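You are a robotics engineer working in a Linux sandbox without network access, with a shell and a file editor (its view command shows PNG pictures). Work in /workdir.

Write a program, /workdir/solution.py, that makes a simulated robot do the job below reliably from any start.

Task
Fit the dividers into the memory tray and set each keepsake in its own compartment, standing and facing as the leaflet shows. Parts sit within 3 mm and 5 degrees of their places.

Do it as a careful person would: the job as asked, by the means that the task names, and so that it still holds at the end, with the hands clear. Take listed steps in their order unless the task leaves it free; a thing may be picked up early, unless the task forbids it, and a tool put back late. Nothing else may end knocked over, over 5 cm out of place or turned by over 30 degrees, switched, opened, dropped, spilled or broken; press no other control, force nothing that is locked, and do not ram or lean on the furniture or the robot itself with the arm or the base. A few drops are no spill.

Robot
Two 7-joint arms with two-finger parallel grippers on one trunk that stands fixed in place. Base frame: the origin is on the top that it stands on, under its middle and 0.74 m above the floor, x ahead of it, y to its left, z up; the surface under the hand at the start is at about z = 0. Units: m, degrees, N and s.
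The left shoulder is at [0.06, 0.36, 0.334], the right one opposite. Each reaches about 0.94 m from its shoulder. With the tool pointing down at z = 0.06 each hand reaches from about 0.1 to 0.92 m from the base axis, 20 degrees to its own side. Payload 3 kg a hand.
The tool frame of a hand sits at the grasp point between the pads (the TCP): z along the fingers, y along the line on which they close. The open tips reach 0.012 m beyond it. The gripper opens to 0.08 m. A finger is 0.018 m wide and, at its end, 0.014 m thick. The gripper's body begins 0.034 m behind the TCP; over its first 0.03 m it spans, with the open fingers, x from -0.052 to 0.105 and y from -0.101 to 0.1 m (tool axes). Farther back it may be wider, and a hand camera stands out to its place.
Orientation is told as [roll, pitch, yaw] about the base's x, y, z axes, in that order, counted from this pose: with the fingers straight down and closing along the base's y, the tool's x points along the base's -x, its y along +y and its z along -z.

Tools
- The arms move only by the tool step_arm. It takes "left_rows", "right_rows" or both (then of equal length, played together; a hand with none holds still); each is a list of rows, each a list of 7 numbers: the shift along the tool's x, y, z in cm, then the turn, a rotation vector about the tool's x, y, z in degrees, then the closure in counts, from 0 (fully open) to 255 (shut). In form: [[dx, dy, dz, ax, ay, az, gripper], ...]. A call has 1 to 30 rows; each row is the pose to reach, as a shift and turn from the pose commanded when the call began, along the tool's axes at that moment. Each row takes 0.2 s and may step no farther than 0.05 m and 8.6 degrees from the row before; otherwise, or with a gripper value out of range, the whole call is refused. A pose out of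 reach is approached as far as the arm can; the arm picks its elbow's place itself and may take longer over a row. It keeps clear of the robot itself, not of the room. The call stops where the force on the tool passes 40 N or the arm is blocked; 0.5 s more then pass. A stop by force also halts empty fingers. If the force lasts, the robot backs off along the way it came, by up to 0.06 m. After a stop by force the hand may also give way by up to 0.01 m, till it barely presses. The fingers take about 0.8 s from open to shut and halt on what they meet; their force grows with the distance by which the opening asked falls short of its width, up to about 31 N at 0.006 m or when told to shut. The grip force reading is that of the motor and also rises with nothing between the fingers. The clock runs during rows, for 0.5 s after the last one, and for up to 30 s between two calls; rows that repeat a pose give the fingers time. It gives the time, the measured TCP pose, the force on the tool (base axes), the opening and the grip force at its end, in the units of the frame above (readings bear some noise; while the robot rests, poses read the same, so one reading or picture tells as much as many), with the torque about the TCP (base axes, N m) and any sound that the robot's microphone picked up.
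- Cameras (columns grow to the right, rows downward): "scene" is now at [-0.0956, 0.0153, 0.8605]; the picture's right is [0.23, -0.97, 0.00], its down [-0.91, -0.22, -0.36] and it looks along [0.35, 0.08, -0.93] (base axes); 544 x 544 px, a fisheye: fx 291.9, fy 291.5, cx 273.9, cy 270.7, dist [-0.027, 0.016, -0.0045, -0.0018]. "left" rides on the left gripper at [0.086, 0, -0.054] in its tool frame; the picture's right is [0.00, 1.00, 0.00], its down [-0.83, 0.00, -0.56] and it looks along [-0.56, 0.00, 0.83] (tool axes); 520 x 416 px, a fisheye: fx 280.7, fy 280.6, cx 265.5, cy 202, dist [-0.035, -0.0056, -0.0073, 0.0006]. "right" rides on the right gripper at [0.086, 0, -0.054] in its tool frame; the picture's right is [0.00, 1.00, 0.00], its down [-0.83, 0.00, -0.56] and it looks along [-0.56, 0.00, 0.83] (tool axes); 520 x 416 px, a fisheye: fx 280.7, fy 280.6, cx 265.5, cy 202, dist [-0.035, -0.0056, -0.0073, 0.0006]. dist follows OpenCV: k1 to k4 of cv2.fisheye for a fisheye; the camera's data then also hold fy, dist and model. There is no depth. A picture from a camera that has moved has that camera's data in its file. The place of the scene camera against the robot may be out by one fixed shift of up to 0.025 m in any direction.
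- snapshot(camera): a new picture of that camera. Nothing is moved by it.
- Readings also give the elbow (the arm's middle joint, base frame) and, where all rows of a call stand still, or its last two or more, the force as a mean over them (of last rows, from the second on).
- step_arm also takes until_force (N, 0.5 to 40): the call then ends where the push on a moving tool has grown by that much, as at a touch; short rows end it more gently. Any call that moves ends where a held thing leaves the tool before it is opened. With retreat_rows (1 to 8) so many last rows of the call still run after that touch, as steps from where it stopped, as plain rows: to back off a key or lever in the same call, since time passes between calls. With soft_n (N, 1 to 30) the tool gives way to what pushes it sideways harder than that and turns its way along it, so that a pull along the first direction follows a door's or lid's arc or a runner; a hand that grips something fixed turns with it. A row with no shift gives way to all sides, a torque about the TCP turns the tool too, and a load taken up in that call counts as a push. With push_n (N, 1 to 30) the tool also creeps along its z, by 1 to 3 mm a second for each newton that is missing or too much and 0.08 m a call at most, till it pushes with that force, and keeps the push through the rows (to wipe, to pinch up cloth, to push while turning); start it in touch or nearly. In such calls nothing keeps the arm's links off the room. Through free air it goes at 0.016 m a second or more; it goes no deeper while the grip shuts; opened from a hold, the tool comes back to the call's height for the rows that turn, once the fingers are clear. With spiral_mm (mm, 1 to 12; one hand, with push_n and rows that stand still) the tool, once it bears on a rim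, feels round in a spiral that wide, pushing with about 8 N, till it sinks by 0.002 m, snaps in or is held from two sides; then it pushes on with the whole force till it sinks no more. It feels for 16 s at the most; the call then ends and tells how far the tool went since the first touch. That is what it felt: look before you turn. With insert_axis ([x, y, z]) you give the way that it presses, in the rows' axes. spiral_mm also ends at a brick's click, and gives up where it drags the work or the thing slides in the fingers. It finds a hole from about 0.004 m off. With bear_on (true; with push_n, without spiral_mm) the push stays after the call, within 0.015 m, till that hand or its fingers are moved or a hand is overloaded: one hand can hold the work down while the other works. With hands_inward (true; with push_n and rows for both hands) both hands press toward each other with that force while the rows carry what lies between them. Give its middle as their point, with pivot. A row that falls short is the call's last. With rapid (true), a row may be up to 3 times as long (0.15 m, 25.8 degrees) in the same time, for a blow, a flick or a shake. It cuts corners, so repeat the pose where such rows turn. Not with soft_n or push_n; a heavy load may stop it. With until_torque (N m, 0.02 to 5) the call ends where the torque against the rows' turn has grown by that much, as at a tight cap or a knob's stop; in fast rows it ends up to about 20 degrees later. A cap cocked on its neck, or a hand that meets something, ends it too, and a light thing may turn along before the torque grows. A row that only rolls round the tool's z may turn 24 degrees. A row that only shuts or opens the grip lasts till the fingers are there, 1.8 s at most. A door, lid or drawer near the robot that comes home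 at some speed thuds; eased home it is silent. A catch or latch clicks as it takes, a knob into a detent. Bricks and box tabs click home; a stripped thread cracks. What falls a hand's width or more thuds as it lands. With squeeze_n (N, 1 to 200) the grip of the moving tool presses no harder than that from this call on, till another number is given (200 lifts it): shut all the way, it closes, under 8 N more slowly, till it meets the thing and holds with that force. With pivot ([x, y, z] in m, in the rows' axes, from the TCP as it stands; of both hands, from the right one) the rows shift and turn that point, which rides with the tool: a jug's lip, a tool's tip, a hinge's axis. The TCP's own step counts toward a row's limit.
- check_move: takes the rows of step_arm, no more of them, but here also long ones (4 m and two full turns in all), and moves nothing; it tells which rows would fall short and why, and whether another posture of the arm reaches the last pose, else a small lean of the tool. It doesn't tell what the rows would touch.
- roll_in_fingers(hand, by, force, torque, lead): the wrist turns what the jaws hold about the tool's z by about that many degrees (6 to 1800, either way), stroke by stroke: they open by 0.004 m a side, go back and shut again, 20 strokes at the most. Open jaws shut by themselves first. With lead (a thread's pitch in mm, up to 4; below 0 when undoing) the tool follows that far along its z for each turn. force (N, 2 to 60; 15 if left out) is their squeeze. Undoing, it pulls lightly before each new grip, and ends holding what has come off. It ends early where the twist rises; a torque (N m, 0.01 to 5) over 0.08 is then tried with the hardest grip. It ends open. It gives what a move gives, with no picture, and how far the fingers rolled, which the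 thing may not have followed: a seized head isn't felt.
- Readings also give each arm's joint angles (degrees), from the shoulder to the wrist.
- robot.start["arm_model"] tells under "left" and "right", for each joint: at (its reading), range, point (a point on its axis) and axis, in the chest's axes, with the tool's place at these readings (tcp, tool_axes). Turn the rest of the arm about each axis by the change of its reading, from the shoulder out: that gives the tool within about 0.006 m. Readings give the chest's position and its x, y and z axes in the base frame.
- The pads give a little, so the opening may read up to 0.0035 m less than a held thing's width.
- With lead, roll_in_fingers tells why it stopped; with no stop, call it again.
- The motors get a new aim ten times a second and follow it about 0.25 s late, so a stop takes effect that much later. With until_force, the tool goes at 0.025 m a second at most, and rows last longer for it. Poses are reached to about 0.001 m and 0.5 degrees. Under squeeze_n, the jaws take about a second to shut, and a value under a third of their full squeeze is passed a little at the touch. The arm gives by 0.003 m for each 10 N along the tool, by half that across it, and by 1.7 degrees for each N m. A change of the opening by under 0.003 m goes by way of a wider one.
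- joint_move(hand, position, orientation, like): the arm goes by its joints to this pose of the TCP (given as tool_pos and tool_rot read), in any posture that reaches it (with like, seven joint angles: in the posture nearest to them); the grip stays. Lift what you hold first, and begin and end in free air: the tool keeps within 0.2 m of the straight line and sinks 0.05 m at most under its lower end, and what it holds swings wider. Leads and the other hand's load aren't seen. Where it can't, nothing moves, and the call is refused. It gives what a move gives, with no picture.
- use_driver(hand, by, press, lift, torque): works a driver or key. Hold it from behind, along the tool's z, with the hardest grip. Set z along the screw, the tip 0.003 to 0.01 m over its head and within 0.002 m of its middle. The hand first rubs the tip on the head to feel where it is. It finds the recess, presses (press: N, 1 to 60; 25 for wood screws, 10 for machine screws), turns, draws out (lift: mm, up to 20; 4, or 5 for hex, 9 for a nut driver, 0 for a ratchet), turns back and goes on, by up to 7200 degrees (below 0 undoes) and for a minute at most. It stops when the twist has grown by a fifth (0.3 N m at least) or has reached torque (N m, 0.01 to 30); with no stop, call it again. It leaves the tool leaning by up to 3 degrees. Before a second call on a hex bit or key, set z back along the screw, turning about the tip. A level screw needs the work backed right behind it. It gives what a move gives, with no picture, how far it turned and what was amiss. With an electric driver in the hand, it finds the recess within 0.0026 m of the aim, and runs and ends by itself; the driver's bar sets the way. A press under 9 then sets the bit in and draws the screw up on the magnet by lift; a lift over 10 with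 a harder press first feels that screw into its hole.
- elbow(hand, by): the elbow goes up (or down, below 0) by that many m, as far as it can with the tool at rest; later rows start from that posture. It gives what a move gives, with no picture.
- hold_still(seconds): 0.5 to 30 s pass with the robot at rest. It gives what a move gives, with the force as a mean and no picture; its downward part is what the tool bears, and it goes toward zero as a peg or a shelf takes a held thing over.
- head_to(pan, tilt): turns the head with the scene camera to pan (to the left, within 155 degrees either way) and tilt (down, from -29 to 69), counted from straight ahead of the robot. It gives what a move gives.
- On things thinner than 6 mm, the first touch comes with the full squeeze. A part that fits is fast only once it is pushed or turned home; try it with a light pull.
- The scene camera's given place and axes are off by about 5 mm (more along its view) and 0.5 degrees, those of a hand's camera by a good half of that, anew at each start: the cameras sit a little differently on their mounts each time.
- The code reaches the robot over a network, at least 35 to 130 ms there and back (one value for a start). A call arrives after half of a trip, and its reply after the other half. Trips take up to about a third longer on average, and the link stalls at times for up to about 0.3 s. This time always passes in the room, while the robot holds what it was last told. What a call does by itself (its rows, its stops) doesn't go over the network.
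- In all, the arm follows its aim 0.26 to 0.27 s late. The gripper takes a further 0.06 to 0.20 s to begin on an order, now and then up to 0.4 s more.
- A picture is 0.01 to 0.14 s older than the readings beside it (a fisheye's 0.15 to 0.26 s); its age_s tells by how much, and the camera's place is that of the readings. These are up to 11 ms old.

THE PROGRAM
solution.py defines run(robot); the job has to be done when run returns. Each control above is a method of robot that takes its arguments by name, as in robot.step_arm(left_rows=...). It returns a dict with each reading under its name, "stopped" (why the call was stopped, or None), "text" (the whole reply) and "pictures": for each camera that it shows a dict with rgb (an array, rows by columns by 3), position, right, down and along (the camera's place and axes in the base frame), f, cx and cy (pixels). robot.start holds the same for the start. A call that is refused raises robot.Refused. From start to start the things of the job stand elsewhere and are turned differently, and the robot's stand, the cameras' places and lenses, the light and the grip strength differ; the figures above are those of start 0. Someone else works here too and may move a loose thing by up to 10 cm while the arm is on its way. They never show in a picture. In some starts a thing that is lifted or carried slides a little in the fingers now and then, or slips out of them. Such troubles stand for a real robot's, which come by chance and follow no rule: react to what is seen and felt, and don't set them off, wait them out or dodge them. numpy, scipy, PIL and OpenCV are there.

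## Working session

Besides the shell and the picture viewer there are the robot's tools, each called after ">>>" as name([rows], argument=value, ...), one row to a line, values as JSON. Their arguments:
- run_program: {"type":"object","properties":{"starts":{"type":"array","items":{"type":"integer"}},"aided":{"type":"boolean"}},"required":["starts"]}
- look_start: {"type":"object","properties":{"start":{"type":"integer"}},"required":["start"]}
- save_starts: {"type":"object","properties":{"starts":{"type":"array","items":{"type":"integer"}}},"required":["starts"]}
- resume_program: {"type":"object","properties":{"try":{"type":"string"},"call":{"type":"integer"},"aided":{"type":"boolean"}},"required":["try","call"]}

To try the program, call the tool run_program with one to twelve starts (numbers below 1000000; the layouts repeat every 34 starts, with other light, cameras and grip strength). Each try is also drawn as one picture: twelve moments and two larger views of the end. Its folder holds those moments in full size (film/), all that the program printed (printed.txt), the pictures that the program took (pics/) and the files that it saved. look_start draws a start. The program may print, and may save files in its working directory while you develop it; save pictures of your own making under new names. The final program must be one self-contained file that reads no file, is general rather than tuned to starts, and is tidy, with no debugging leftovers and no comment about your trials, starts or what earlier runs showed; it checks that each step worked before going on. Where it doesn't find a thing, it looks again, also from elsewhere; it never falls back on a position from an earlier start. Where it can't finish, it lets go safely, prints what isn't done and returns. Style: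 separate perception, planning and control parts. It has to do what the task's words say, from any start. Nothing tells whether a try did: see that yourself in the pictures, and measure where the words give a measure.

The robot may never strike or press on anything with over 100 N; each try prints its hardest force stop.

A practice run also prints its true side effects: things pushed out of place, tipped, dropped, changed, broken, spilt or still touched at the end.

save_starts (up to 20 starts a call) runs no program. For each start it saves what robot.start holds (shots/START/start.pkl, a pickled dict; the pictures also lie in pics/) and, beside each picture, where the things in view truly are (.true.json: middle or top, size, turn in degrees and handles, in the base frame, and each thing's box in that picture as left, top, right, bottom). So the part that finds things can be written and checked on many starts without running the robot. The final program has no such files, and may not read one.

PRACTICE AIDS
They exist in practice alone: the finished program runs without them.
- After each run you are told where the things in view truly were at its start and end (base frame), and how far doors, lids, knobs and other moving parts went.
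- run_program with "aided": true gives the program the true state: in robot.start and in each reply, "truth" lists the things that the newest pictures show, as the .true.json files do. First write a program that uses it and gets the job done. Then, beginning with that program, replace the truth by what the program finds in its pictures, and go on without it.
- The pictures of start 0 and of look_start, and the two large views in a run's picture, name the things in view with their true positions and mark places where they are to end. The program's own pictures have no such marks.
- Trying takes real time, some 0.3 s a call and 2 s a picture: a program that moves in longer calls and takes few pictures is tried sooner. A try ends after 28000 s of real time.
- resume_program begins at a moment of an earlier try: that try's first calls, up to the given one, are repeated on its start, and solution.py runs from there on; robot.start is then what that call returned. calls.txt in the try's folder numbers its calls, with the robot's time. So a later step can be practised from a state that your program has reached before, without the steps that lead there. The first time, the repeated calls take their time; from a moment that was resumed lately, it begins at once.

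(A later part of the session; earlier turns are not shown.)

```bash
cd /workdir; cat src/f_task.py
```

```text
# ======================================================================================
# The job
# ======================================================================================

ALL_ROUND = range(-180, 180, 30)
TRIES = 12          # moves that may be spent on one part
SEARCH_VIEWS = 16   # and views from the hands on one search


class Lookout:
    """Finds and measures things, by looking from wherever it takes."""

    def __init__(self, pilot):
        self.pilot, self.scene = pilot, pilot.scene

    def calibrate(self, hand):
        """Measures the tray and the mount of the hand's camera from several sides; tells whether that worked."""
        tray = self.scene.tray
        self.pilot.cameras[hand] = Camera()
        views = [self.pilot.view_of(apply(tray.pose, np.array([x, y, RIM]) * MM), 0.24,
                                    range(heading - 60, heading + 61, 20), [hand], [lean])
                 for x, y, heading, lean in ((60, 45, -70, 0), (-60, 45, 0, -25), (-60, -45, 70, 0), (60, -45, 0, 0))]
        views = [view for view in views if view]
        if len(views) < 2:
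            return False
        seen = self.scene.sweep(views[0], tray, tray.pose[:3, 3], 0.05, [yaw_of(tray.pose)])
        tray.pose, share = fit_edges(views, TRAY, seen.pose, self.scene.solids(tray),
                                     reaches=(9, 6, 4, 2.5, 2), calibrate=True)
        print(hand, len(views), "calibrated", round(share, 2), tray.pose[:2, 3], round(yaw_of(tray.pose), 2), views[0].camera.mount_error[:3, 3] * 1000, rotation_vector(views[0].camera.mount_error))  # dbg
        return share > 0.7

    def take_stock(self):
        """Finds what is on the table, and brings the three cameras to agree."""
        scene = self.scene
        self.pilot.arms.call("head_to", pan=0, tilt=69)
        for _ in range(3):
            scene.find_furniture(self.pilot.overview())
            if all([self.calibrate(hand) for hand in HANDS]):
                break
        view, measured = self.pilot.overview(), scene.tray.pose
        scene.align_head(view)
        scene.find_furniture(view)
        scene.tray.pose = measured
        scene.find_dividers(view)
        scene.survey(view)
        self.search(scene.loose(), None)

    def _views(self, point):
        """Views of a point, then from the head, then from the hands wherever the head can't see."""
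        if point is not None:
            yield self.pilot.view_of(point, 0.28, ALL_ROUND, HANDS, (0, 25))
        view = self.pilot.overview()
        yield view
        unseen = self.scene.table.points(0.03)
        unseen = unseen[~self.scene.in_sight(view, unseen)]
        for _ in range(SEARCH_VIEWS):
            if len(unseen):
                point = unseen[np.linalg.norm(unseen - WORK_CENTRE, axis=1).argmin()]
                view = self.pilot.view_of(point, 0.25, ALL_ROUND, HANDS, (0, 25))
                yield view
                unseen = unseen[(np.linalg.norm(unseen - point, axis=1) > 0.04)
                                & (view is None or ~self.scene.in_sight(view, unseen))]

    def search(self, keepsakes, point):
        """Looks about till all these keepsakes are found."""
        views = filter(None, self._views(point))
        while any(part.pose is None for part in keepsakes) and (view := next(views, None)):
            self.scene.survey(view)

    def find(self, part):
        missed = self.scene.missed[part]
        if not part.is_divider:
            self.search([part], missed[-1][:3, 3] * [1, 1, 0] if missed else None)
        elif self.scene.holder.covers(missed[-1][:3, 3]):
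            part.pose = missed[-1]
            self.scene.track(self.pilot.overview(), self.scene.holder)
        if part.pose is None:
            raise Setback("it is nowhere to be seen")

    def inspect(self, part, hand=None):
        """Measures a part in its place: from where a hand is, if that will do, else from other sides."""
        centre, heading = apply(part.pose, part.solid.centre), yaw_of(part.pose)
        if part.is_divider:
            stations = [(0.24, heading + np.array([0, 15, 180, 195]) + more, HANDS, [0]) for more in (40, -55, 60)]
        else:
            stations = [(0.15, range(more, 360, 90), HANDS, [lean]) for more, lean in ((0, 20), (30, 0), (60, 10))]
        for station in [None] * (hand is not None and not part.is_divider) + stations:
            view = self.pilot.view_of(centre, *station) if station else self.pilot.look(hand)
            if view and not self.scene.follow_tray(view):
                raise TrayMoved("the tray isn't where it was")
            if view and self.scene.examine(view, part):
                return
        self.scene.lose(part)
        raise Setback("it can't be made out in its place")


class Fitter:
    """Carries out one transfer: picks the part up, and sets it down or fits it."""

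    def __init__(self, pilot, move):
        self.pilot, self.arms, self.scene, self.planner = pilot, pilot.arms, pilot.scene, pilot.planner
        self.move, self.part, self.hand = move, move.part, move.hand
        self.held = None

    def carry_out(self):
        frame = self._grip()
        try:
            self._deliver(frame)
        except Slipped:
            self.part.pose = self.arms.tool(self.hand) @ inverse(self.move.hold)
            self.scene.lose(self.part)
            raise

    def _aim_at_part(self, reach):
        """Looks at the part; gives its pose if it lies about as planned."""
        part, planned = self.part, self.move.pick.frame
        if not self.scene.confirm(self.pilot.look(self.hand), part, reach):
            self.scene.lose(part)
            raise Setback("it isn't where it was")
        frame = part.turned_like(part.pose, planned)
        distance, angle = difference(frame, planned)
        if distance > 0.025 or angle > 25:
            raise Setback("it lies otherwise than was thought")
        return frame

    def _check_reach(self, tool):
        if not self.arms.can_reach(self.hand, tool):
            self.planner.refused.append((self.hand, tool))
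            raise Setback("the arm can't reach there")

    def _grip(self):
        """Takes hold of the part where it lies, and gives its pose."""
        move, part, hand, arms = self.move, self.part, self.hand, self.arms
        arms.preset(hand, move.pick.opening)
        self.pilot.go(hand, move.pick.joints, move.pick.hover)
        frame = self._aim_at_part(0.025)
        height = self.planner.gate_height(part, frame, move.hold)
        self._check_reach(frame @ move.hold)
        arms.glide(hand, raised(frame @ move.hold, height))
        frame = self._aim_at_part(0.004)
        tool = frame @ move.hold
        arms.settle(hand, raised(tool, height))
        if arms.feel(hand, tool, 0.005, 5):
            self.planner.refused.append((hand, tool))
            raise Setback("the fingers met something on the way down")
        if not arms.grip(hand, move.grip.width * MM, load_of(part.solid, inverse(move.hold))):
            print("  width", arms.opening(hand), move.grip.width)  # dbg
            arms.release(hand, move.pick.opening)
            raise Setback("the fingers didn't close on it")
        print("  gripped", arms.opening(hand), round(move.grip.width, 1), ((inverse(tool) @ arms.tool(hand))[:3, 3] * 1000).round(1))  # dbg
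        if move.final:
            self.held = Held(self.pilot.look(hand), part, frame, move.hold, self.scene.solids(part))
        part.pose = None
        return frame

    def _deliver(self, frame):
        """Takes the part to its stop; failing that to another, and in the end down to what is under it."""
        hand, arms = self.hand, self.arms
        for attempt in range(5):
            try:
                if attempt == 0:
                    self._leave(frame, self.move.pick)
                self.pilot.go(hand, self.move.place.joints, self.move.place.hover)
                seat = self._seat() if self.move.final else self._set_down(self.move.place.frame)
                break
            except Slipped:
                raise
            except Setback as setback:
                print(f"{self.part.name}: {setback}")
                self.pilot.rise(hand)
                if isinstance(setback, TrayMoved):
                    self.scene.track(self.pilot.overview(), self.scene.tray)
                self.move = self.planner.redirect(self.move, self.move.final and attempt < 2)
        else:
            below = arms.tool(hand) @ inverse(self.move.hold)
            self.part.pose = self._set_down(raised(below, -below[2, 3]))
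            arms.release(hand, self.move.pick.opening)
            raise Setback("there is no way to take it anywhere")
        arms.release(hand, max(self.move.place.opening, arms.opening(hand) + 2 * RELEASE_GAP))
        self.part.pose = seat
        self._leave(seat, self.move.place)

    def _leave(self, frame, stop):
        """Goes straight up from the part's pose, and on to the hover."""
        height = self.planner.gate_height(self.part, frame, self.move.hold)
        if self.arms.move(self.hand, raised(self.arms.aim[self.hand], height), 0.005):
            raise Bumped("the hand was stopped on its way up")
        self.arms.glide(self.hand, stop.hover)

    def _set_down(self, frame):
        """Lowers the part toward a pose till it stands."""
        tool = frame @ self.move.hold
        self.arms.glide(self.hand, raised(tool, self.arms.aim[self.hand][2, 3] - tool[2, 3]))
        if not self.arms.feel(self.hand, raised(tool, 0.012), 0.004, 4):
            self.arms.feel(self.hand, raised(tool, -0.002), 0.0015, 3)
        return frame

    def _sight(self):
        """Measures the part in the fingers and the tray under it; gives the pose that the part is to take."""
        part, scene = self.part, self.scene
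        view = self.pilot.look(self.hand)
        if not scene.follow_tray(view, (part.solid, view.tool @ self.held.pose)):
            raise TrayMoved("the tray isn't where it was")
        if not self.held.measure(view, scene.solids()):
            raise Setback("it can't be made out in the fingers")
        return part.turned_like(scene.target(part), view.tool @ self.held.pose)

    def _seat(self):
        """Brings the part from the hover to its place in the tray, and gives that place."""
        seat = self._sight()
        self._check_reach(raised(seat @ inverse(self.held.pose), self.move.place.lift))
        return self._insert(seat) if self.part.is_divider else self._lower(seat)

    def _lower(self, seat):
        """Lets a keepsake down into its compartment, as far as the fingers have room."""
        hand, arms = self.hand, self.arms
        arms.glide(hand, raised(seat @ inverse(self.held.pose), (RIM - FLOOR + 8) * MM))
        for _ in range(2):
            seat = self._sight()
            tool = seat @ inverse(self.held.pose)
            lift, _ = self.planner.release_lift(self.part, tool, self.move.place.opening)
            if lift is None:
                raise Setback("there is no room to let go")
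            over = raised(tool, max(lift, 0.004))
            if arms.feel(hand, over, 0.004, 5):
                raise Setback("it met something on the way down")
            arms.trim(hand, over, self.held.pose[:3, 3])
        if lift < 0.004:
            arms.move(hand, raised(tool, lift or -0.002), 0.001, until_force=4)
        print("  down", round(lift, 4), ((inverse(seat) @ arms.tool(hand) @ self.held.pose)[:3, 3] * 1000).round(1))  # dbg
        return seat

    def _insert(self, seat):
        """Lets a divider into its slots, one end after the other, and slides it home."""
        arms, hand, half = self.arms, self.hand, self.part.solid.high[0]
        clear, entered, lead = RIM - FLOOR + 4, RIM - FLOOR - 4, 8
        sides = [[0, 0.9, -0.9, 1.8, -1.8] for _ in range(2)]   # how far aside to try each end, mm

        def tool_for(near, far, along=0.0):
            ends = np.array([(along - half / MM, sides[0][0], near), (along + half / MM, sides[1][0], far)]) * MM
            _, aside, up = np.degrees(unit(ends[1] - ends[0]))
            return seat @ pose(ends.mean(axis=0), turn("z", aside) @ turn("y", -up)) @ inverse(self.held.pose)

        def report(tag):  # dbg
            now = inverse(seat) @ arms.tool(hand) @ self.held.pose  # dbg
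            ends = apply(now, [(-half, 0, 0), (half, 0, 0)]) - [(-half, 0, 0), (half, 0, 0)]  # dbg
            print("  ", tag, (ends * 1000).round(1).ravel(), (np.array(arms.readings[hand + "_force"]) @ seat[:3, :3]).round(1), (arms.torque(hand) @ seat[:3, :3]).round(2))  # dbg

        def enters(end, start, goal):
            arms.settle(hand, start, apply(self.held.pose, ((2 * end - 1) * half, 0, 0)))
            report("over")  # dbg
            stopped = arms.move(hand, goal, 0.001, until_force=8)
            report("in")  # dbg
            if stopped or abs(arms.torque(hand) @ seat[:3, 1]) > 0.1:
                sides[end].pop(0)
                arms.move(hand, raised(arms.aim[hand], 0.015), 0.003)
                return False
            return True

        while all(sides):
            arms.glide(hand, tool_for(clear + 2, clear + 2 + lead))
            seat = self._sight()
            if (enters(0, tool_for(clear, clear + lead, 1), tool_for(entered, entered + lead, 1))
                    and enters(1, tool_for(entered, entered + lead), tool_for(entered, entered))):
                break
        else:
            raise Setback("it doesn't find its slots")
        for along, aside in ((0, 0), (1, 0), (-1, 0), (0, 1), (0, -1)):
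            aside = pose(seat[:3, :3] @ (along * MM, aside * MM, 0))
            arms.move(hand, aside @ tool_for(-3, -3), 0.0015, until_force=8)
            report("home")  # dbg
            height = (inverse(seat) @ arms.tool(hand) @ self.held.pose)[2, 3]
            if height < 0.004:
                break
            arms.move(hand, aside @ raised(tool_for(0, 0), min(height + 0.003, entered * MM)), 0.002)
        return seat


class Job:
    """The leaflet's steps, each checked before the next."""

    def __init__(self, robot):
        self.arms, self.scene = Arms(robot), Scene()
        self.planner = Planner(self.scene)
        self.pilot = Pilot(self.arms, self.scene, self.planner)
        self.lookout = Lookout(self.pilot)

    def nudge(self, part):
        """Presses lightly on a keepsake in its compartment and drags it to its place."""
        arms = self.arms
        way = self.planner.nudging(part, {hand: arms.joints(hand) for hand in HANDS})
        if way is None:
            raise Setback("no hand can get at it")
        hand, hold, stop = way
        print(part.name, "nudge", hand, round(stop.cost, 1))  # dbg
        arms.preset(hand, NUDGE_OPENING)
        self.pilot.go(hand, stop.joints, stop.hover)
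        view = self.pilot.look(hand)
        if self.scene.follow_tray(view) and self.scene.examine(view, part) and self.scene.misfit(part) > 0.4:
            frame = part.turned_like(part.pose, stop.frame)
            arms.settle(hand, raised(frame @ hold, 0.005))
            if not arms.feel(hand, raised(frame @ hold, -0.005), 0.0008, 2):
                raise Setback("the fingertips don't feel it")
            start = arms.aim[hand]
            goal = part.turned_like(self.scene.target(part), frame) @ inverse(frame) @ start
            arms.follow(hand, [start, start, *arms.line(hand, goal, 0.001), goal], push_n=3)
            arms.move(hand, raised(arms.aim[hand], 0.01), 0.003)
            arms.glide(hand, stop.hover)
        return hand

    def advance(self, part):
        """Makes one move toward getting the part into its place; gives the hand that made it."""
        if part.pose is None:
            self.lookout.find(part)
        if part.draggable and self.scene.in_compartment(part):
            return self.nudge(part)
        move = self.planner.next_move(part)
        if move is None:
            raise Setback("no hand can get at it")
        print(move.part.name, move.hand, round(move.cost, 1), move.final, move.grip, round(tilt_of(move.hold @ DOWN)))  # dbg
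        Fitter(self.pilot, move).carry_out()
        return move.hand

    def recover(self, setback):
        for hand in HANDS:
            self.pilot.rise(hand)
        if isinstance(setback, TrayMoved):
            self.scene.track(self.pilot.overview(), self.scene.tray)

    def fit(self, part, good_enough):
        """Works on a part till it is seen to sit in its place; with each move it may be a little farther off."""
        part.fitted, hand, losses = False, None, len(self.scene.missed[part])
        for limit in np.linspace(good_enough, 1, TRIES):
            try:
                if self.scene.in_compartment(part):
                    self.lookout.inspect(part, hand)
                    part.fitted = self.scene.misfit(part) < limit
                if part.fitted or limit == 1 or len(self.scene.missed[part]) > losses + 4:
                    break
                hand = self.advance(part)
            except Setback as setback:
                print(f"{part.name}: {setback}")
                self.recover(setback)
                hand = None

    def work(self):
        scene = self.scene
        self.lookout.take_stock()
        dividers = [part for part in scene.parts if part.is_divider]
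        keepsakes = [part for part in scene.parts if not part.is_divider]
        for divider in dividers:
            self.fit(divider, 0.9)
            if not divider.fitted:
                raise Setback("the keepsakes can't go in without the dividers")
            divider.pose = scene.target(divider)
        for good_enough in (0.5, 0.7):   # the second round is a last look at each, and mends what has shifted
            for keepsake in keepsakes:
                self.fit(keepsake, good_enough)

    def finish(self):
        """Takes the hands away, and tells what isn't done."""
        for hand in HANDS:
            try:
                self.pilot.rise(hand)
                self.pilot.park(hand)
            except Setback as setback:
                print(setback)
        self.pilot.look("scene")  # dbg
        undone = [part.name for part in self.scene.parts if not part.fitted]
        print("Not done: " + ", ".join(undone) if undone else "All parts are in their places.")


def run(robot):
    job = Job(robot)
    try:
        job.work()
    except Setback as setback:
        print(f"Stopped: {setback}")
    job.finish()
```

```bash
cd /workdir; sed -n 1,330p src/c_perception.py
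```

```text
# ======================================================================================
# Perception
# ======================================================================================

CAMERA_PLACE = np.array([0.086, 0.0, -0.054])   # of a hand camera, in the tool frame
CAMERA_AXIS = np.array([-0.56, 0.0, 0.83])
COLOURS = np.array(list(PAINTS.values()), np.float32)
DARK = 10      # added to colours, so that the grain in dark places doesn't count as a hue
MISFIT = 5.0   # the cost of a colour that a paint does not explain at all

# Spreads (shift in m, turn in rad) that a fit allows about the axes of a frame.
SLIDE_ON_TABLE = np.array([0.02, 0.02, 0, 0, 0, 0.3])
SLIDE_IN_SPACE = np.array([0.02, 0.02, 0.006, 0, 0, 0.02])
SLIDE_IN_FINGERS = np.array([0.0002, 0.0002, 0.004, 0, 0.08, 0.02])
GRIPPING = np.array([0.0001, 0.0005, 0, 0, 0, 0.02])
SLIDE_IN_SLOTS = np.array([0.0004, 0.0004, 0.006, 0, 0.04, 0.003])
SLIDE_IN_COMPARTMENT = np.array([0.003, 0.003, 0, 0, 0, 0.07])
SETTLING = np.array([0.0002, 0.0002, 0.0005, 0, 0.005, 0.006])
MOUNT_SPREAD = np.array([0.003, 0.003, 0.004, 0.006, 0.006, 0.006])

# What each open finger hides, for the finger on either side.
FINGER_OUTLINES = {
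    side: Solid(("hidden", box((-10, 10), (-1.5 * side, 15.5 * side), (-14, 13))),
                ("hidden", np.vstack([box((-11, 11), (4 * side, 16 * side), (-8,)),
                                      box((-13, 13), (8 * side, 34 * side), (-26, -40))])), spacing=20)
    for side in (-1, 1)}


@dataclass
class Table:
    """The mat's extent."""
    low: np.ndarray = field(default_factory=lambda: np.array([-0.1, -1.0]))
    high: np.ndarray = field(default_factory=lambda: np.array([1.0, 1.0]))

    def holds(self, points, margin=0.0):
        flat = np.asarray(points)[..., :2]
        return np.all((flat > self.low + margin) & (flat < self.high - margin), axis=-1)

    def points(self, spacing):
        ticks = (np.arange(low + spacing, high - spacing / 2, spacing) for low, high in zip(self.low, self.high))
        return np.array(list(product(*ticks, [0.0])))


@dataclass
class Camera:
    """What has been learnt about one camera."""
    mount_error: np.ndarray = field(default_factory=lambda: np.eye(4))
    shift: np.ndarray = field(default_factory=lambda: np.zeros(3))
    tint: np.ndarray = field(default_factory=lambda: np.ones(3))


class View:
    """One picture, with the camera's geometry and what the robot hides in it."""

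    def __init__(self, picture, camera, table, balls, tool=None, opening=0.0):
        self.rgb = picture["rgb"].astype(np.float32)
        self.camera, self.table, self.balls, self.tool = camera, table, balls, tool
        self.focal = np.array([picture["f"], picture["fy"]])
        self.middle = np.array([picture["cx"], picture["cy"]])
        self.distortion = np.array(picture["dist"])
        axes = np.column_stack([picture[name] for name in ("right", "down", "along")])
        place = picture["position"] if tool is None else apply(tool, CAMERA_PLACE)
        self.given = pose(place, Rotation.from_matrix(axes).as_matrix())
        self.screens = [(STAND, np.eye(4))]
        if tool is not None:
            self.screens += [(outline, tool @ pose((0, side * opening / 2, 0)))
                             for side, outline in FINGER_OUTLINES.items()]
        self.light = self._measure_light()

    @property
    def frame(self):
        return pose(self.camera.shift) @ self.given @ self.camera.mount_error

    @property
    def origin(self):
        return self.frame[:3, 3]

    def _measure_light(self):
        """The light at each pixel, as told by the mat round it."""
        stride = int(np.clip(0.005 * self.focal[0] / self.origin[2], 2, 8))
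        pixels, seen = self.grid(stride), self.rgb[::stride, ::stride]
        red, green, blue = np.moveaxis(seen, -1, 0)
        mat = (blue < 250) & (blue > 1.25 * red) & (green > 1.08 * red) & (blue > 1.05 * green)
        mat &= (self.usable(pixels) & self.table.holds(self.ground(pixels))).reshape(mat.shape)
        if mat.sum() > 150:
            self.camera.tint = np.median(seen[mat], axis=0) / COLOURS[MAT]
        weight = mat[..., None].astype(np.float32).repeat(3, axis=-1)
        nearby = ((cv2.GaussianBlur(weight * seen, (0, 0), 8) + 0.02 * self.camera.tint * COLOURS[MAT])
                  / (cv2.GaussianBlur(weight, (0, 0), 8) + 0.02))
        even = cv2.medianBlur(np.where(weight > 0, seen, nearby).round().astype(np.uint8), 17)
        return cv2.resize(even, self.rgb.shape[1::-1]).clip(1) / COLOURS[MAT]

    def _stretch(self, angle):
        return 1 + np.polyval([*self.distortion[::-1], 0], angle ** 2)

    def pixel_size(self, point):
        return np.linalg.norm(point - self.origin) / self.focal[0]

    def grid(self, stride):
        rows, columns = np.mgrid[0:self.rgb.shape[0]:stride, 0:self.rgb.shape[1]:stride]
        return np.column_stack([columns.ravel(), rows.ravel()]).astype(float)

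    def project(self, points, frame=None):
        local = apply(inverse(self.frame if frame is None else frame), points)
        across = np.hypot(local[..., 0], local[..., 1]) + 1e-12
        angle = np.minimum(np.arctan2(across, local[..., 2]), 1.3)
        return local[..., :2] * (angle * self._stretch(angle) / across)[..., None] * self.focal + self.middle

    def rays(self, pixels):
        flat = (pixels - self.middle) / self.focal
        angle = radius = np.minimum(np.linalg.norm(flat, axis=-1, keepdims=True), 1.2)
        for _ in range(5):
            angle = radius / self._stretch(angle)
        return np.concatenate([unit(flat) * np.sin(angle), np.cos(angle)], axis=-1) @ self.frame[:3, :3].T

    def ground(self, pixels, height=0.0):
        """Where the pixels' rays come down to a height."""
        rays = self.rays(pixels)
        return self.origin + rays * (height - self.origin[2]) / np.minimum(rays[..., 2:], -1e-3)

    def usable(self, pixels):
        """Which pixels lie in the picture and are not hidden by the robot's body."""
        size = np.array(self.rgb.shape[1::-1])
        good = np.all((pixels > 2) & (pixels < size - 3), axis=-1)
        good &= np.linalg.norm((pixels - self.middle) / self.focal, axis=-1) < 0.93
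        rays = self.rays(pixels)
        if self.tool is not None:
            local = rays @ self.tool[:3, :3]
            good &= np.degrees(np.arctan2(-local[:, 0], local[:, 2])) < 70
        offsets = self.balls[:, :3] - self.origin
        along = rays @ offsets.T
        inside = (offsets ** 2).sum(axis=1) - along ** 2 < self.balls[:, 3] ** 2
        return good & ~np.any(inside & (along > 0), axis=1)

    def colours(self, pixels):
        flat = pixels.reshape(-1, 2).astype(np.float32)
        rows = np.resize(flat, (len(flat) // 1024 + 1, 1024, 2))
        values = cv2.remap(self.rgb, rows, None, cv2.INTER_LINEAR, borderMode=cv2.BORDER_REPLICATE)
        return values.reshape(-1, 3)[:len(flat)].reshape(*pixels.shape[:-1], 3)

    def trace(self, pixels, scene):
        """Distance, paint and normal of what the pixels should show of (solid, pose) pairs."""
        rays, ground = self.rays(pixels), self.ground(pixels)
        depth = np.linalg.norm(ground - self.origin, axis=1)
        paint = np.where(self.table.holds(ground), MAT, HIDDEN)
        normal = np.tile([0.0, 0.0, 1.0], (len(rays), 1))
        for solid, frame in [*scene, *self.screens]:
            distance, face = solid.cast(apply(inverse(frame), self.origin), rays @ frame[:3, :3])
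            nearer = distance < depth
            depth[nearer], paint[nearer] = distance[nearer], solid.paints[face[nearer]]
            normal[nearer] = solid.planes[face[nearer], :3] @ frame[:3, :3].T
        return depth, paint, normal

    def paint_costs(self, pixels, paints=slice(None)):
        """How badly each paint, lit more or less, explains each pixel's colour."""
        colours = self.colours(pixels)
        columns, rows = np.clip(pixels.astype(int), 0, np.array(self.rgb.shape[1::-1]) - 1).T
        lit = COLOURS[paints] * self.light[rows, columns, None]
        weighted = lit * np.where(colours < 250, 1, 0.02)[:, None]
        gain = (np.einsum("npc,nc->np", weighted, colours) + 1) / (np.einsum("npc,npc->np", weighted, lit) + 1)
        hue = np.linalg.norm(colours[:, None] - np.minimum(gain[..., None] * lit, 255), axis=-1)
        hue /= 3 + 0.05 * np.linalg.norm(colours, axis=-1, keepdims=True)
        is_mat = np.arange(len(COLOURS))[paints] == MAT
        shade = np.where(is_mat, np.log(gain) / np.where(gain > 1, 0.18, 0.4), np.log(gain / 0.9) / 0.6)
        return np.minimum(((hue * np.where(is_mat, 1.8, 1)) ** 2 + shade ** 2) / 2, MISFIT)


class Patch:
    """The part of a view round a point, as evidence for each paint against the known scene."""

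    def __init__(self, view, centre, radius, grain, reach, scene):
        self.view, self.step = view, max(grain, 0.7 * view.pixel_size(centre))
        steepness = max(-unit(centre - view.origin)[2], 0.45)
        self.margin = int(np.ceil(reach / self.step))
        half = int(np.ceil(radius / steepness / self.step)) + self.margin
        self.size = 2 * half + 1
        ticks = np.arange(-half, half + 1) * self.step
        points = centre + np.stack(np.meshgrid(ticks, ticks, [0.0], indexing="ij"), axis=-1).reshape(-1, 3)
        pixels = view.project(points)
        self.rays = unit(points - view.origin)
        self.depth, behind, _ = view.trace(pixels, scene)
        costs = view.paint_costs(pixels)
        self.evidence = (costs[np.arange(len(costs)), behind][:, None] - costs).astype(np.float32)
        self.usable = view.usable(pixels) & (behind != HIDDEN)
        self.evidence[~self.usable] = 0

    def render(self, solid, frame):
        """The paint that the solid would show in each cell; -1 where it doesn't show."""
        distance, face = solid.cast(apply(inverse(frame), self.view.origin), self.rays @ frame[:3, :3])
        return np.where(distance < self.depth + 1e-5, solid.paints[face], -1), np.isfinite(distance)

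    def judge(self, solid, frame):
        paint, outline = self.render(solid, frame)
        cells = np.flatnonzero((paint >= 0) & self.usable)
        total = float(self.evidence[cells, paint[cells]].sum())
        return Sighting(frame, total * self.step ** 2, total / max(len(cells), 1),
                        len(cells) / max(outline.sum(), 1))

    def slide(self, solid, frame):
        """The best sighting of the solid when it is shifted over the table."""
        shape, inner = (self.size, self.size), slice(self.margin, self.size - self.margin)
        paint = self.render(solid, frame)[0].reshape(shape)[inner, inner]
        scores = np.zeros((2 * self.margin + 1,) * 2, np.float32)
        for index in np.unique(paint[paint >= 0]):
            scores += cv2.matchTemplate(self.evidence[:, index].reshape(shape),
                                        (paint == index).astype(np.float32), cv2.TM_CCORR)
        cell = np.array(np.unravel_index(scores.argmax(), scores.shape)) - self.margin
        return scores.max(), pose((*cell * self.step, 0)) @ frame

    def best(self, solid, frames):
        _, frame = max((self.slide(solid, frame) for frame in frames), key=lambda found: found[0])
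        return self.judge(solid, frame)


@dataclass
class Sighting:
    pose: np.ndarray
    evidence: float      # summed over the area
    clarity: float       # evidence for each cell, up to MISFIT
    visible: float       # the share of the thing that is in sight
    edge_share: float = 0.0   # the share of its edges that lie where they should


def hue_of(colours):
    logs = np.log(colours + DARK)
    return logs - logs.mean(axis=-1, keepdims=True)


class Outline:
    """The edges of a solid that a view should show, and what should lie on either side of each."""

    def __init__(self, view, solid, frame, scene):
        points = apply(frame, solid.edge_points)
        pixels = view.project(points)
        along = unit(view.project(points + 1e-4 * solid.edge_tangents @ frame[:3, :3].T) - pixels)
        across = along[:, ::-1] * [1, -1]
        kept = np.flatnonzero(view.usable(pixels))
        probes = pixels[kept] + np.array([-1.0, 0.0, 1.0])[:, None, None] * across[kept]
        depth, paint, normal = (values.reshape(3, len(kept), *values.shape[1:])
                                for values in view.trace(probes.reshape(-1, 2), [(solid, frame), *scene]))
        looks = COLOURS[paint] * (0.6 + 0.4 * normal[..., 2:])
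        flush = (np.sum(normal[0] * normal[2], axis=1) > 0.99) & (np.abs(depth[0] - depth[2]) < 3 * MM)
        creased = (normal[::2, :, 2].max(axis=0) > 0.5) & (np.sum(normal[0] * normal[2], axis=1) < 0.5)
        gap = depth - np.linalg.norm(points[kept] - view.origin, axis=1)
        shows = ((gap[1] > -0.5 * MM) & (np.abs(gap).min(axis=0) < 2 * MM) & np.all(paint != HIDDEN, axis=0)
                 & ((paint[0] != paint[2]) | creased))
        self.view, self.index = view, kept[shows]
        self.points, self.along, self.across = solid.edge_points[self.index], along[self.index], across[self.index]
        self.hues = hue_of(COLOURS[paint[::2, shows]] * view.camera.tint)
        self.contrast = np.log((looks[2] + DARK) / (looks[0] + DARK))[shows]
        self.reversed_weight = np.where(flush, 0, 0.6)[shows]   # shadows can reverse a step, but not a print's

    def _colours(self, pixels):
        return np.mean([self.view.colours(pixels + side * self.along) for side in (-0.8, 0.8)], axis=0)

    def likeness(self, pixels):
        """From 0 to 1, how much the picture looks like each edge at pixels given for it."""
        sides = np.array([self._colours(pixels + side * self.across) for side in (-1.3, 1.3)])
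        step = np.log((sides[1] + DARK) / (sides[0] + DARK))
        amiss = sum(np.sum((hue_of(colours) - hue) ** 2, axis=-1) for colours, hue in zip(sides, self.hues))
        sense = np.where(np.sum(step * self.contrast, axis=-1) > 0, 1, self.reversed_weight)
        size = np.linalg.norm(step, axis=-1)
        return size / (size + 0.3) * sense / np.sqrt(1 + amiss / 0.05)

    def support(self, frames):
        """The mean likeness of the edges for each of these poses of the solid."""
        return self.likeness(self.view.project(carried(frames, self.points))).sum(axis=-1) / max(len(self.index), 1)

    def match(self, frame, reach):
        """Looks across each edge; gives where it lies in the picture, and whether it was found."""
        pixels = self.view.project(apply(frame, self.points))
        offsets = np.arange(-np.ceil(reach) - 1, np.ceil(reach) + 1.1, 0.5)
        profile = self._colours(pixels + offsets[:, None, None] * self.across)
        slope = np.linalg.norm(profile[2:] - profile[:-2], axis=-1)
        before, peak, after, offsets = slope[:-2], slope[1:-1], slope[2:], offsets[2:-2, None]
        merit = (self.likeness(pixels + offsets[..., None] * self.across) * np.exp(-0.5 * (offsets / reach) ** 2)
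                 * ((peak >= before) & (peak > after) & (peak > 3)))
        exact = offsets + (before - after) / (4 * np.minimum(before - 2 * peak + after, -1e-6))
        shift = np.take_along_axis(exact, merit.argmax(axis=0)[None], axis=0)[0]
        return pixels + shift[:, None] * self.across, merit.max(axis=0) > 0.08


def twists(vectors):
    frames = np.tile(np.eye(4), (len(vectors), 1, 1))
    frames[:, :3, :3], frames[:, :3, 3] = Rotation.from_rotvec(vectors[:, 3:]).as_matrix(), vectors[:, :3]
    return frames


def vote(view, solid, frame, scene, spread, axes=np.eye(4), pivot=None):
    """The pose, within about the spread along the axes, whose edges the view supports best."""
    outline = Outline(view, solid, frame, scene)
    pivot = pose(apply(frame, solid.centre) if pivot is None else pivot, axes[:3, :3])
    random, best = np.random.default_rng(0), np.zeros((1, 6))
    for scale in (1, 0.3, 0.12):
        tried = np.vstack([best, best[np.arange(500) % len(best)] + scale * random.normal(size=(500, 6)) * (spread > 0)])
        frames = pivot @ twists(tried * spread) @ inverse(pivot) @ frame
        order = np.argsort(0.004 * np.linalg.norm(tried, axis=1) - outline.support(frames))
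        best = tried[order[:10]]
    return frames[order[0]]


def fit_edges(views, solid, frame, scene, spread=SLIDE_ON_TABLE, axes=np.eye(4),
              reaches=(6, 4, 2.5, 2), calibrate=False, bias=None):
    """Moves the solid, by about the spread along the axes, till its edges lie on the views'.

    With calibrate, the camera's mount is fitted too. The bias tells how many pixels off each
    edge is known to lie. Gives the pose and the share of edges that fit.
    """
    camera = views[0].camera
    pivot = pose(apply(frame, solid.centre), axes[:3, :3])
    spreads = np.concatenate([spread, MOUNT_SPREAD * calibrate])
    free = np.flatnonzero(spreads)
    bias = np.zeros(len(solid.edge_points)) if bias is None else bias

    def unpack(values):
        full = np.zeros(12)
        full[free] = values * spreads[free]
        mount = twist(full[6:]) if calibrate else camera.mount_error
        return pivot @ twist(full[:6]) @ inverse(pivot) @ frame, mount

    def residuals(values, matches):
        placed, mount = unpack(values)
        misses = []
        for outline, pixels, found in matches:
            shown = outline.view.project(apply(placed, outline.points), pose(camera.shift) @ outline.view.given @ mount)
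            misses.append((np.sum((shown - pixels) * outline.across, axis=1) + bias[outline.index])[found])
        return np.concatenate([*misses, values])

    values = np.zeros(len(free))
    for reach in reaches:
```

```bash
cd /workdir; sed -n 330,600p src/c_perception.py
```

```text
    for reach in reaches:
        placed, camera.mount_error = unpack(values)
        outlines = [Outline(view, solid, placed, scene) for view in views]
        matches = [(outline, *outline.match(placed, reach)) for outline in outlines]
        result = least_squares(residuals, values, args=(matches,), loss="cauchy", f_scale=reach / 4, max_nfev=15)
        values = result.x
    placed, camera.mount_error = unpack(values)
    sought = sum(len(outline.index) for outline in outlines)
    return placed, np.sum(np.abs(result.fun[:-len(free)]) < 1) / max(sought, 1)


def search(view, solid, frames, scene, reach):
    """The best sighting of the solid near any of these poses, which lie at one place."""
    return Patch(view, apply(frames[0], solid.centre), solid.radius, solid.grain, reach, scene).best(solid, frames)


def sharpen(view, solid, frame, scene):
    """Refines the pose of a standing solid by its edges."""
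    slack = max(1.5 * solid.grain, view.pixel_size(frame[:3, 3]))
    frame = vote(view, solid, frame, scene, np.array([slack, slack, 0, 0, 0, slack / solid.radius]))
    frame, share = fit_edges([view], solid, frame, scene, reaches=(3, 2, 2))
    sharp = Patch(view, apply(frame, solid.centre), solid.radius, solid.grain, 0, scene).judge(solid, frame)
    sharp.edge_share = share
    return sharp


class Held:
    """A part in the fingers. Its edges as they looked when it was gripped show how it has slid since."""

    def __init__(self, view, part, frame, hold, scene):
        self.solid, tool = part.solid, view.tool
        self.play = np.array([1, 0, 1, 1, 1, 0]) if part.is_divider else np.ones(6)
        along = (inverse(tool @ inverse(hold)) @ frame)[:3, 3] @ hold[:3, 0] * hold[:3, 0]
        frame = tool @ inverse(hold) @ pose(along)
        frame[2, 3] = part.pose[2, 3]
        if not part.is_divider:
            before = frame  # dbg
            frame = fit_edges([view], self.solid, frame, scene, GRIPPING, flat_pose(0, 0, yaw_of(tool)), (4, 2.5, 2))[0]
            print("  ref", ((frame - before)[:3, 3] @ tool[:3, :3] * 1000).round(1), round(wrap(yaw_of(frame) - yaw_of(before)), 1))  # dbg
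        self.pose = inverse(tool) @ frame
        self.first = self.pose  # dbg
        outline = Outline(view, self.solid, frame, scene)
        pixels, found = outline.match(frame, 2)
        misses = np.sum((pixels - view.project(apply(frame, outline.points))) * outline.across, axis=1)
        self.bias = np.zeros(len(self.solid.edge_points))
        self.bias[outline.index] = misses * found

    def measure(self, view, scene):
        """Brings the part's pose in the tool's frame up to date; tells whether it could be made out."""
        tool, solid, settling = view.tool, self.solid, SETTLING * self.play
        best = fit_edges([view], solid, tool @ self.pose, scene, settling, tool, (2, 2), bias=self.bias)
        shares = [round(best[1], 2)]  # dbg
        for scale in (1, 2.5, 1):
            voted = vote(view, solid, best[0], scene, scale * SLIDE_IN_FINGERS * self.play, tool, tool[:3, 3])
            slid = fit_edges([view], solid, voted, scene, 2 * settling, tool, (3, 2, 2), bias=self.bias)
            best = slid if slid[1] > best[1] + 0.06 else best
            shares.append(round(slid[1], 2))  # dbg
            if best[1] > 0.75:
                break
        self.pose = inverse(tool) @ best[0]
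        print("  held", ((apply(self.pose, solid.centre) - apply(self.first, solid.centre)) * 1000).round(1), rotation_vector(self.pose @ inverse(self.first)).round(1), *shares)  # dbg
        return best[1] > 0.3


def find_spots(view, scene, height=0.012):
    """The middles of spots on the table that are neither mat nor explained by the scene."""
    stride = 1 if view.tool is None else 2
    pixels, shape = view.grid(stride), view.rgb[::stride, ::stride].shape[:2]
    ground = view.ground(pixels, height)
    odd = view.table.holds(view.ground(pixels), 0.015) & (-view.rays(pixels)[:, 2] > 0.45)
    odd[odd] = view.paint_costs(pixels[odd], [MAT])[:, 0] > 0.7 * MISFIT
    known = np.zeros_like(odd)
    known[odd] = ~view.usable(pixels[odd]) | (view.trace(pixels[odd], scene)[1] != MAT)
    odd = odd.reshape(shape) & ~ndimage.binary_dilation(known.reshape(shape), iterations=2)
    labels, count = ndimage.label(ndimage.binary_opening(ndimage.binary_closing(odd), np.ones((2, 2))))
    spots = []
    for label in 1 + np.flatnonzero(np.bincount(labels.ravel(), minlength=count + 1)[1:] >= 12):
        points = ground[labels.ravel() == label]
        if len(points) * (stride * view.pixel_size(points.mean(axis=0))) ** 2 > 1.2e-4:
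            spots.append(points.mean(axis=0))
    return spots


def measure_table(view):
    """The extent of the mat in a picture from the head."""
    pixels = view.grid(2)
    shape = view.rgb[::2, ::2].shape[:2]
    mat = (view.paint_costs(pixels, [MAT])[:, 0] < 3) & view.usable(pixels)
    mat[mat] = view.trace(pixels[mat], [])[1] == MAT
    labels, _ = ndimage.label(ndimage.binary_opening(mat.reshape(shape)))
    areas = np.bincount(labels.ravel())
    points = view.ground(pixels[(labels.ravel() > 0) & (areas[labels.ravel()] > 150)])
    return Table(*np.percentile(points[:, :2], [0.1, 99.9], axis=0))


def identify(view, thing, frame, scene, reach):
    """The thing's pose, if the view shows it within reach of this one; else None."""
    yaws = [0] if thing.period == ROUND or thing.solid.radius > 0.08 else range(0, thing.period, 8)
    sighting = search(view, thing.solid, [frame @ flat_pose(0, 0, yaw) for yaw in yaws], scene, reach)
    sighting = sharpen(view, thing.solid, sighting.pose, scene)
    print("  see", thing.name, (sighting.pose[:3, 3] * 1000).round(1), round(yaw_of(sighting.pose), 2), f"c{sighting.clarity:.1f} v{sighting.visible:.2f} e{sighting.edge_share:.2f}")  # dbg
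    return sighting.pose if sighting.clarity > 0.3 and sighting.edge_share > 0.5 else None


class Scene:
    """Where the things are believed to be, and the ways to find that out from a view."""

    def __init__(self):
        self.table = Table()
        self.tray, self.holder = Thing("tray", TRAY), Thing("holder", HOLDER, 180)
        self.leaflet = Thing("leaflet", LEAFLET)
        self.parts = leaflet_steps()
        self.missed = {part: [] for part in self.parts}   # the poses at which each part was sought in vain

    def solids(self, *without):
        return [(thing.solid, thing.pose) for thing in (self.tray, self.holder, self.leaflet, *self.parts)
                if thing.pose is not None and thing not in without]

    def target(self, part):
        return self.tray.pose @ part.place

    def misfit(self, part):
        """How far a part is from its place, as a share of what is allowed. A divider can only stand too high."""
        error = inverse(self.target(part)) @ part.turned_like(part.pose, self.target(part))
        if part.is_divider:
            return (error[2, 3] + abs(error[2, 0]) * part.solid.high[0]) / SHIFT_ALLOWED
        return max(np.linalg.norm(error[:3, 3]) / SHIFT_ALLOWED, abs(yaw_of(error)) / TURN_ALLOWED)

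    def in_compartment(self, part):
        return part.pose is not None and np.linalg.norm((part.pose - self.target(part))[:3, 3]) < 0.025

    def contents(self, thing):
        return [part for part in self.parts if part.pose is not None and thing.covers(part.pose[:3, 3])]

    def loose(self):
        """The keepsakes that are not in the tray."""
        return [part for part in self.parts if not part.is_divider and part not in self.contents(self.tray)]

    def shift(self, thing, frame):
        """Moves the tray or the holder, with what is in it."""
        for part in self.contents(thing):
            part.pose = frame @ inverse(thing.pose) @ part.pose
        thing.pose = frame

    def lose(self, part):
        self.missed[part].append(part.pose)
        part.pose, part.fitted = None, False

    def in_sight(self, view, points):
        """Which of these points on the table the view shows well."""
        pixels = view.project(points)
        depth, _, _ = view.trace(pixels, self.solids(*self.loose()))
        return (view.usable(pixels) & (depth > np.linalg.norm(points - view.origin, axis=1) - 0.04)
                & (-view.rays(pixels)[:, 2] > 0.5))

    def confirm(self, view, part, reach):
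        """Measures a part near where it is believed to be; tells whether it is there."""
        frame = identify(view, part, part.pose, self.solids(part), reach)
        if frame is not None:
            part.pose = frame
        return frame is not None

    def follow_tray(self, view, *more):
        """Measures the tray afresh; tells whether it is still about there."""
        others = [*self.solids(self.tray), *more]
        frame, share = fit_edges([view], TRAY, self.tray.pose, others, reaches=(4, 2.5, 2))
        if share < 0.7:
            found = sharpen(view, TRAY, search(view, TRAY, [self.tray.pose], others, 0.02).pose, others)
            frame, share = max((frame, share), (found.pose, found.edge_share), key=lambda fit: fit[1])
        print("  tray", (frame[:2, 3] * 1000).round(1), round(yaw_of(frame), 2), round(share, 2))  # dbg
        if share > 0.45:
            self.shift(self.tray, frame)
        return share > 0.45

    def track(self, view, thing):
        """Finds the tray or the holder in a picture from the head, after it may have been moved."""
        others = self.solids(thing, *self.contents(thing))
        frames = [thing.pose @ flat_pose(0, 0, yaw) for yaw in range(-45, 46, 3)]
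        frame = search(view, thing.solid, frames, others, 0.12).pose
        self.shift(thing, frame)
        self.shift(thing, sharpen(view, thing.solid, frame, self.solids(thing)).pose)
        print("  track", thing.name, (thing.pose[:2, 3] * 1000).round(1), round(yaw_of(thing.pose), 1))  # dbg

    def examine(self, view, part):
        """Measures a part that has been put in its place; tells whether it could be made out."""
        others, frame = self.solids(part), part.turned_like(self.target(part), part.pose)
        spread = SLIDE_IN_SLOTS if part.is_divider else SLIDE_IN_COMPARTMENT
        voted = vote(view, part.solid, frame, others, spread, frame)
        frame, share = fit_edges([view], part.solid, voted, others, spread, frame, (3, 2, 2))
        error = inverse(self.target(part)) @ part.turned_like(frame, self.target(part))  # dbg
        print("  error", part.name, (error[:3, 3] * 1000).round(1), rotation_vector(error).round(1), round(share, 2))  # dbg
        if share > 0.55:
            part.pose = frame
        return share > 0.55 or not part.is_divider and self.confirm(view, part, 0.015)

    def sweep(self, view, thing, centre, reach, yaws):
        """The best sighting of the thing, standing on the table within reach of a point."""
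        others = self.solids(thing)
        sighting = search(view, thing.solid, [flat_pose(*centre[:2], yaw) for yaw in yaws], others, reach)
        x, y, yaw = *sighting.pose[:2, 3], yaw_of(sighting.pose)
        return search(view, thing.solid, [flat_pose(x, y, yaw + more) for more in range(-6, 7, 2)],
                      others, thing.solid.radius / 3)

    def find_furniture(self, view):
        """Finds the mat, the tray, the leaflet and the holder in a picture from the head."""
        self.table = view.table = measure_table(view)
        self.tray.pose = self.leaflet.pose = self.holder.pose = None
        middle = (self.table.low + self.table.high) / 2
        tray = self.sweep(view, self.tray, middle, 0.5, range(0, 360, 8))
        self.tray.pose = sharpen(view, TRAY, tray.pose, self.solids()).pose
        back = self.table.high[0] - LEAFLET.high[1]
        self.leaflet.pose = max((self.sweep(view, self.leaflet, (back, y), 0.1, (-100, -90, -80))
                                 for y in np.arange(self.table.low[1] + 0.25, self.table.high[1] - 0.1, 0.2)),
                                key=lambda sighting: sighting.evidence).pose
        holder = self.sweep(view, Thing("holder", LOADED_HOLDER), middle, 0.6, range(0, 180, 8))
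        self.holder.pose = sharpen(view, LOADED_HOLDER, holder.pose, self.solids()).pose

    def find_dividers(self, view):
        """Tells the long dividers in the holder from the short ones."""
        def length_gain(seat):
            patch = Patch(view, apply(seat, LONG_DIVIDER.centre), 0.05, 0.0028, 0.09, self.solids(*dividers))
            return patch.judge(LONG_DIVIDER, seat).evidence - patch.judge(SHORT_DIVIDER, seat).evidence

        dividers = [part for part in self.parts if part.is_divider]
        seats = [self.holder.pose @ flat_pose(0, y * MM, 0, GROOVE_FLOOR * MM) for y in GROOVES]
        for divider, seat in zip(dividers, sorted(seats, key=length_gain, reverse=True)):
            divider.pose = seat

    def align_head(self, view):
        """Corrects the place of the head's camera by the tray, as the hands have measured it."""
        for _ in range(2):
            seen = self.sweep(view, self.tray, self.tray.pose[:3, 3], 0.04, [yaw_of(self.tray.pose)]).pose
            seen, _ = fit_edges([view], TRAY, seen, self.solids(self.tray), SLIDE_IN_SPACE, reaches=(3, 2, 2))
            view.camera.shift += self.tray.pose[:3, 3] - seen[:3, 3]

    def survey(self, view):
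        """Names the spots on the table, and so finds the loose keepsakes that the view shows."""
        def near(frame, point):
            return frame is not None and np.linalg.norm((frame[:3, 3] - point)[:2]) < 0.025

        def weight(part, sighting):
            disproved = view.tool is None and any(near(frame, sighting.pose[:3, 3]) for frame in self.missed[part])
            return 0 if disproved or sighting.clarity < 0.15 else sighting.evidence

        loose = self.loose()
        others = self.solids(*loose)
        patches = [(spot, Patch(view, spot, 0.034, 0.0019, 0.014, others)) for spot in find_spots(view, others)]
        sightings = [[patch.best(part.solid, [flat_pose(*spot[:2], yaw) for yaw in range(0, part.period, 24)])
                      for part in loose] for spot, patch in patches]
        weights = np.array([list(map(weight, loose, row)) for row in sightings]).reshape(len(patches), len(loose))
        for row, column in zip(*linear_sum_assignment(weights, maximize=True)):
            part, sighting = loose[column], sightings[row][column]
            frame = sighting.pose if weights[row, column] else None
            if frame is not None and view.tool is not None:
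                frame = identify(view, part, frame, others, 0.004) if sighting.visible > 0.6 else None
            if frame is not None:
                for mistaken in loose:
                    if near(mistaken.pose, frame[:3, 3]):
                        mistaken.pose = None
                part.pose = frame
```

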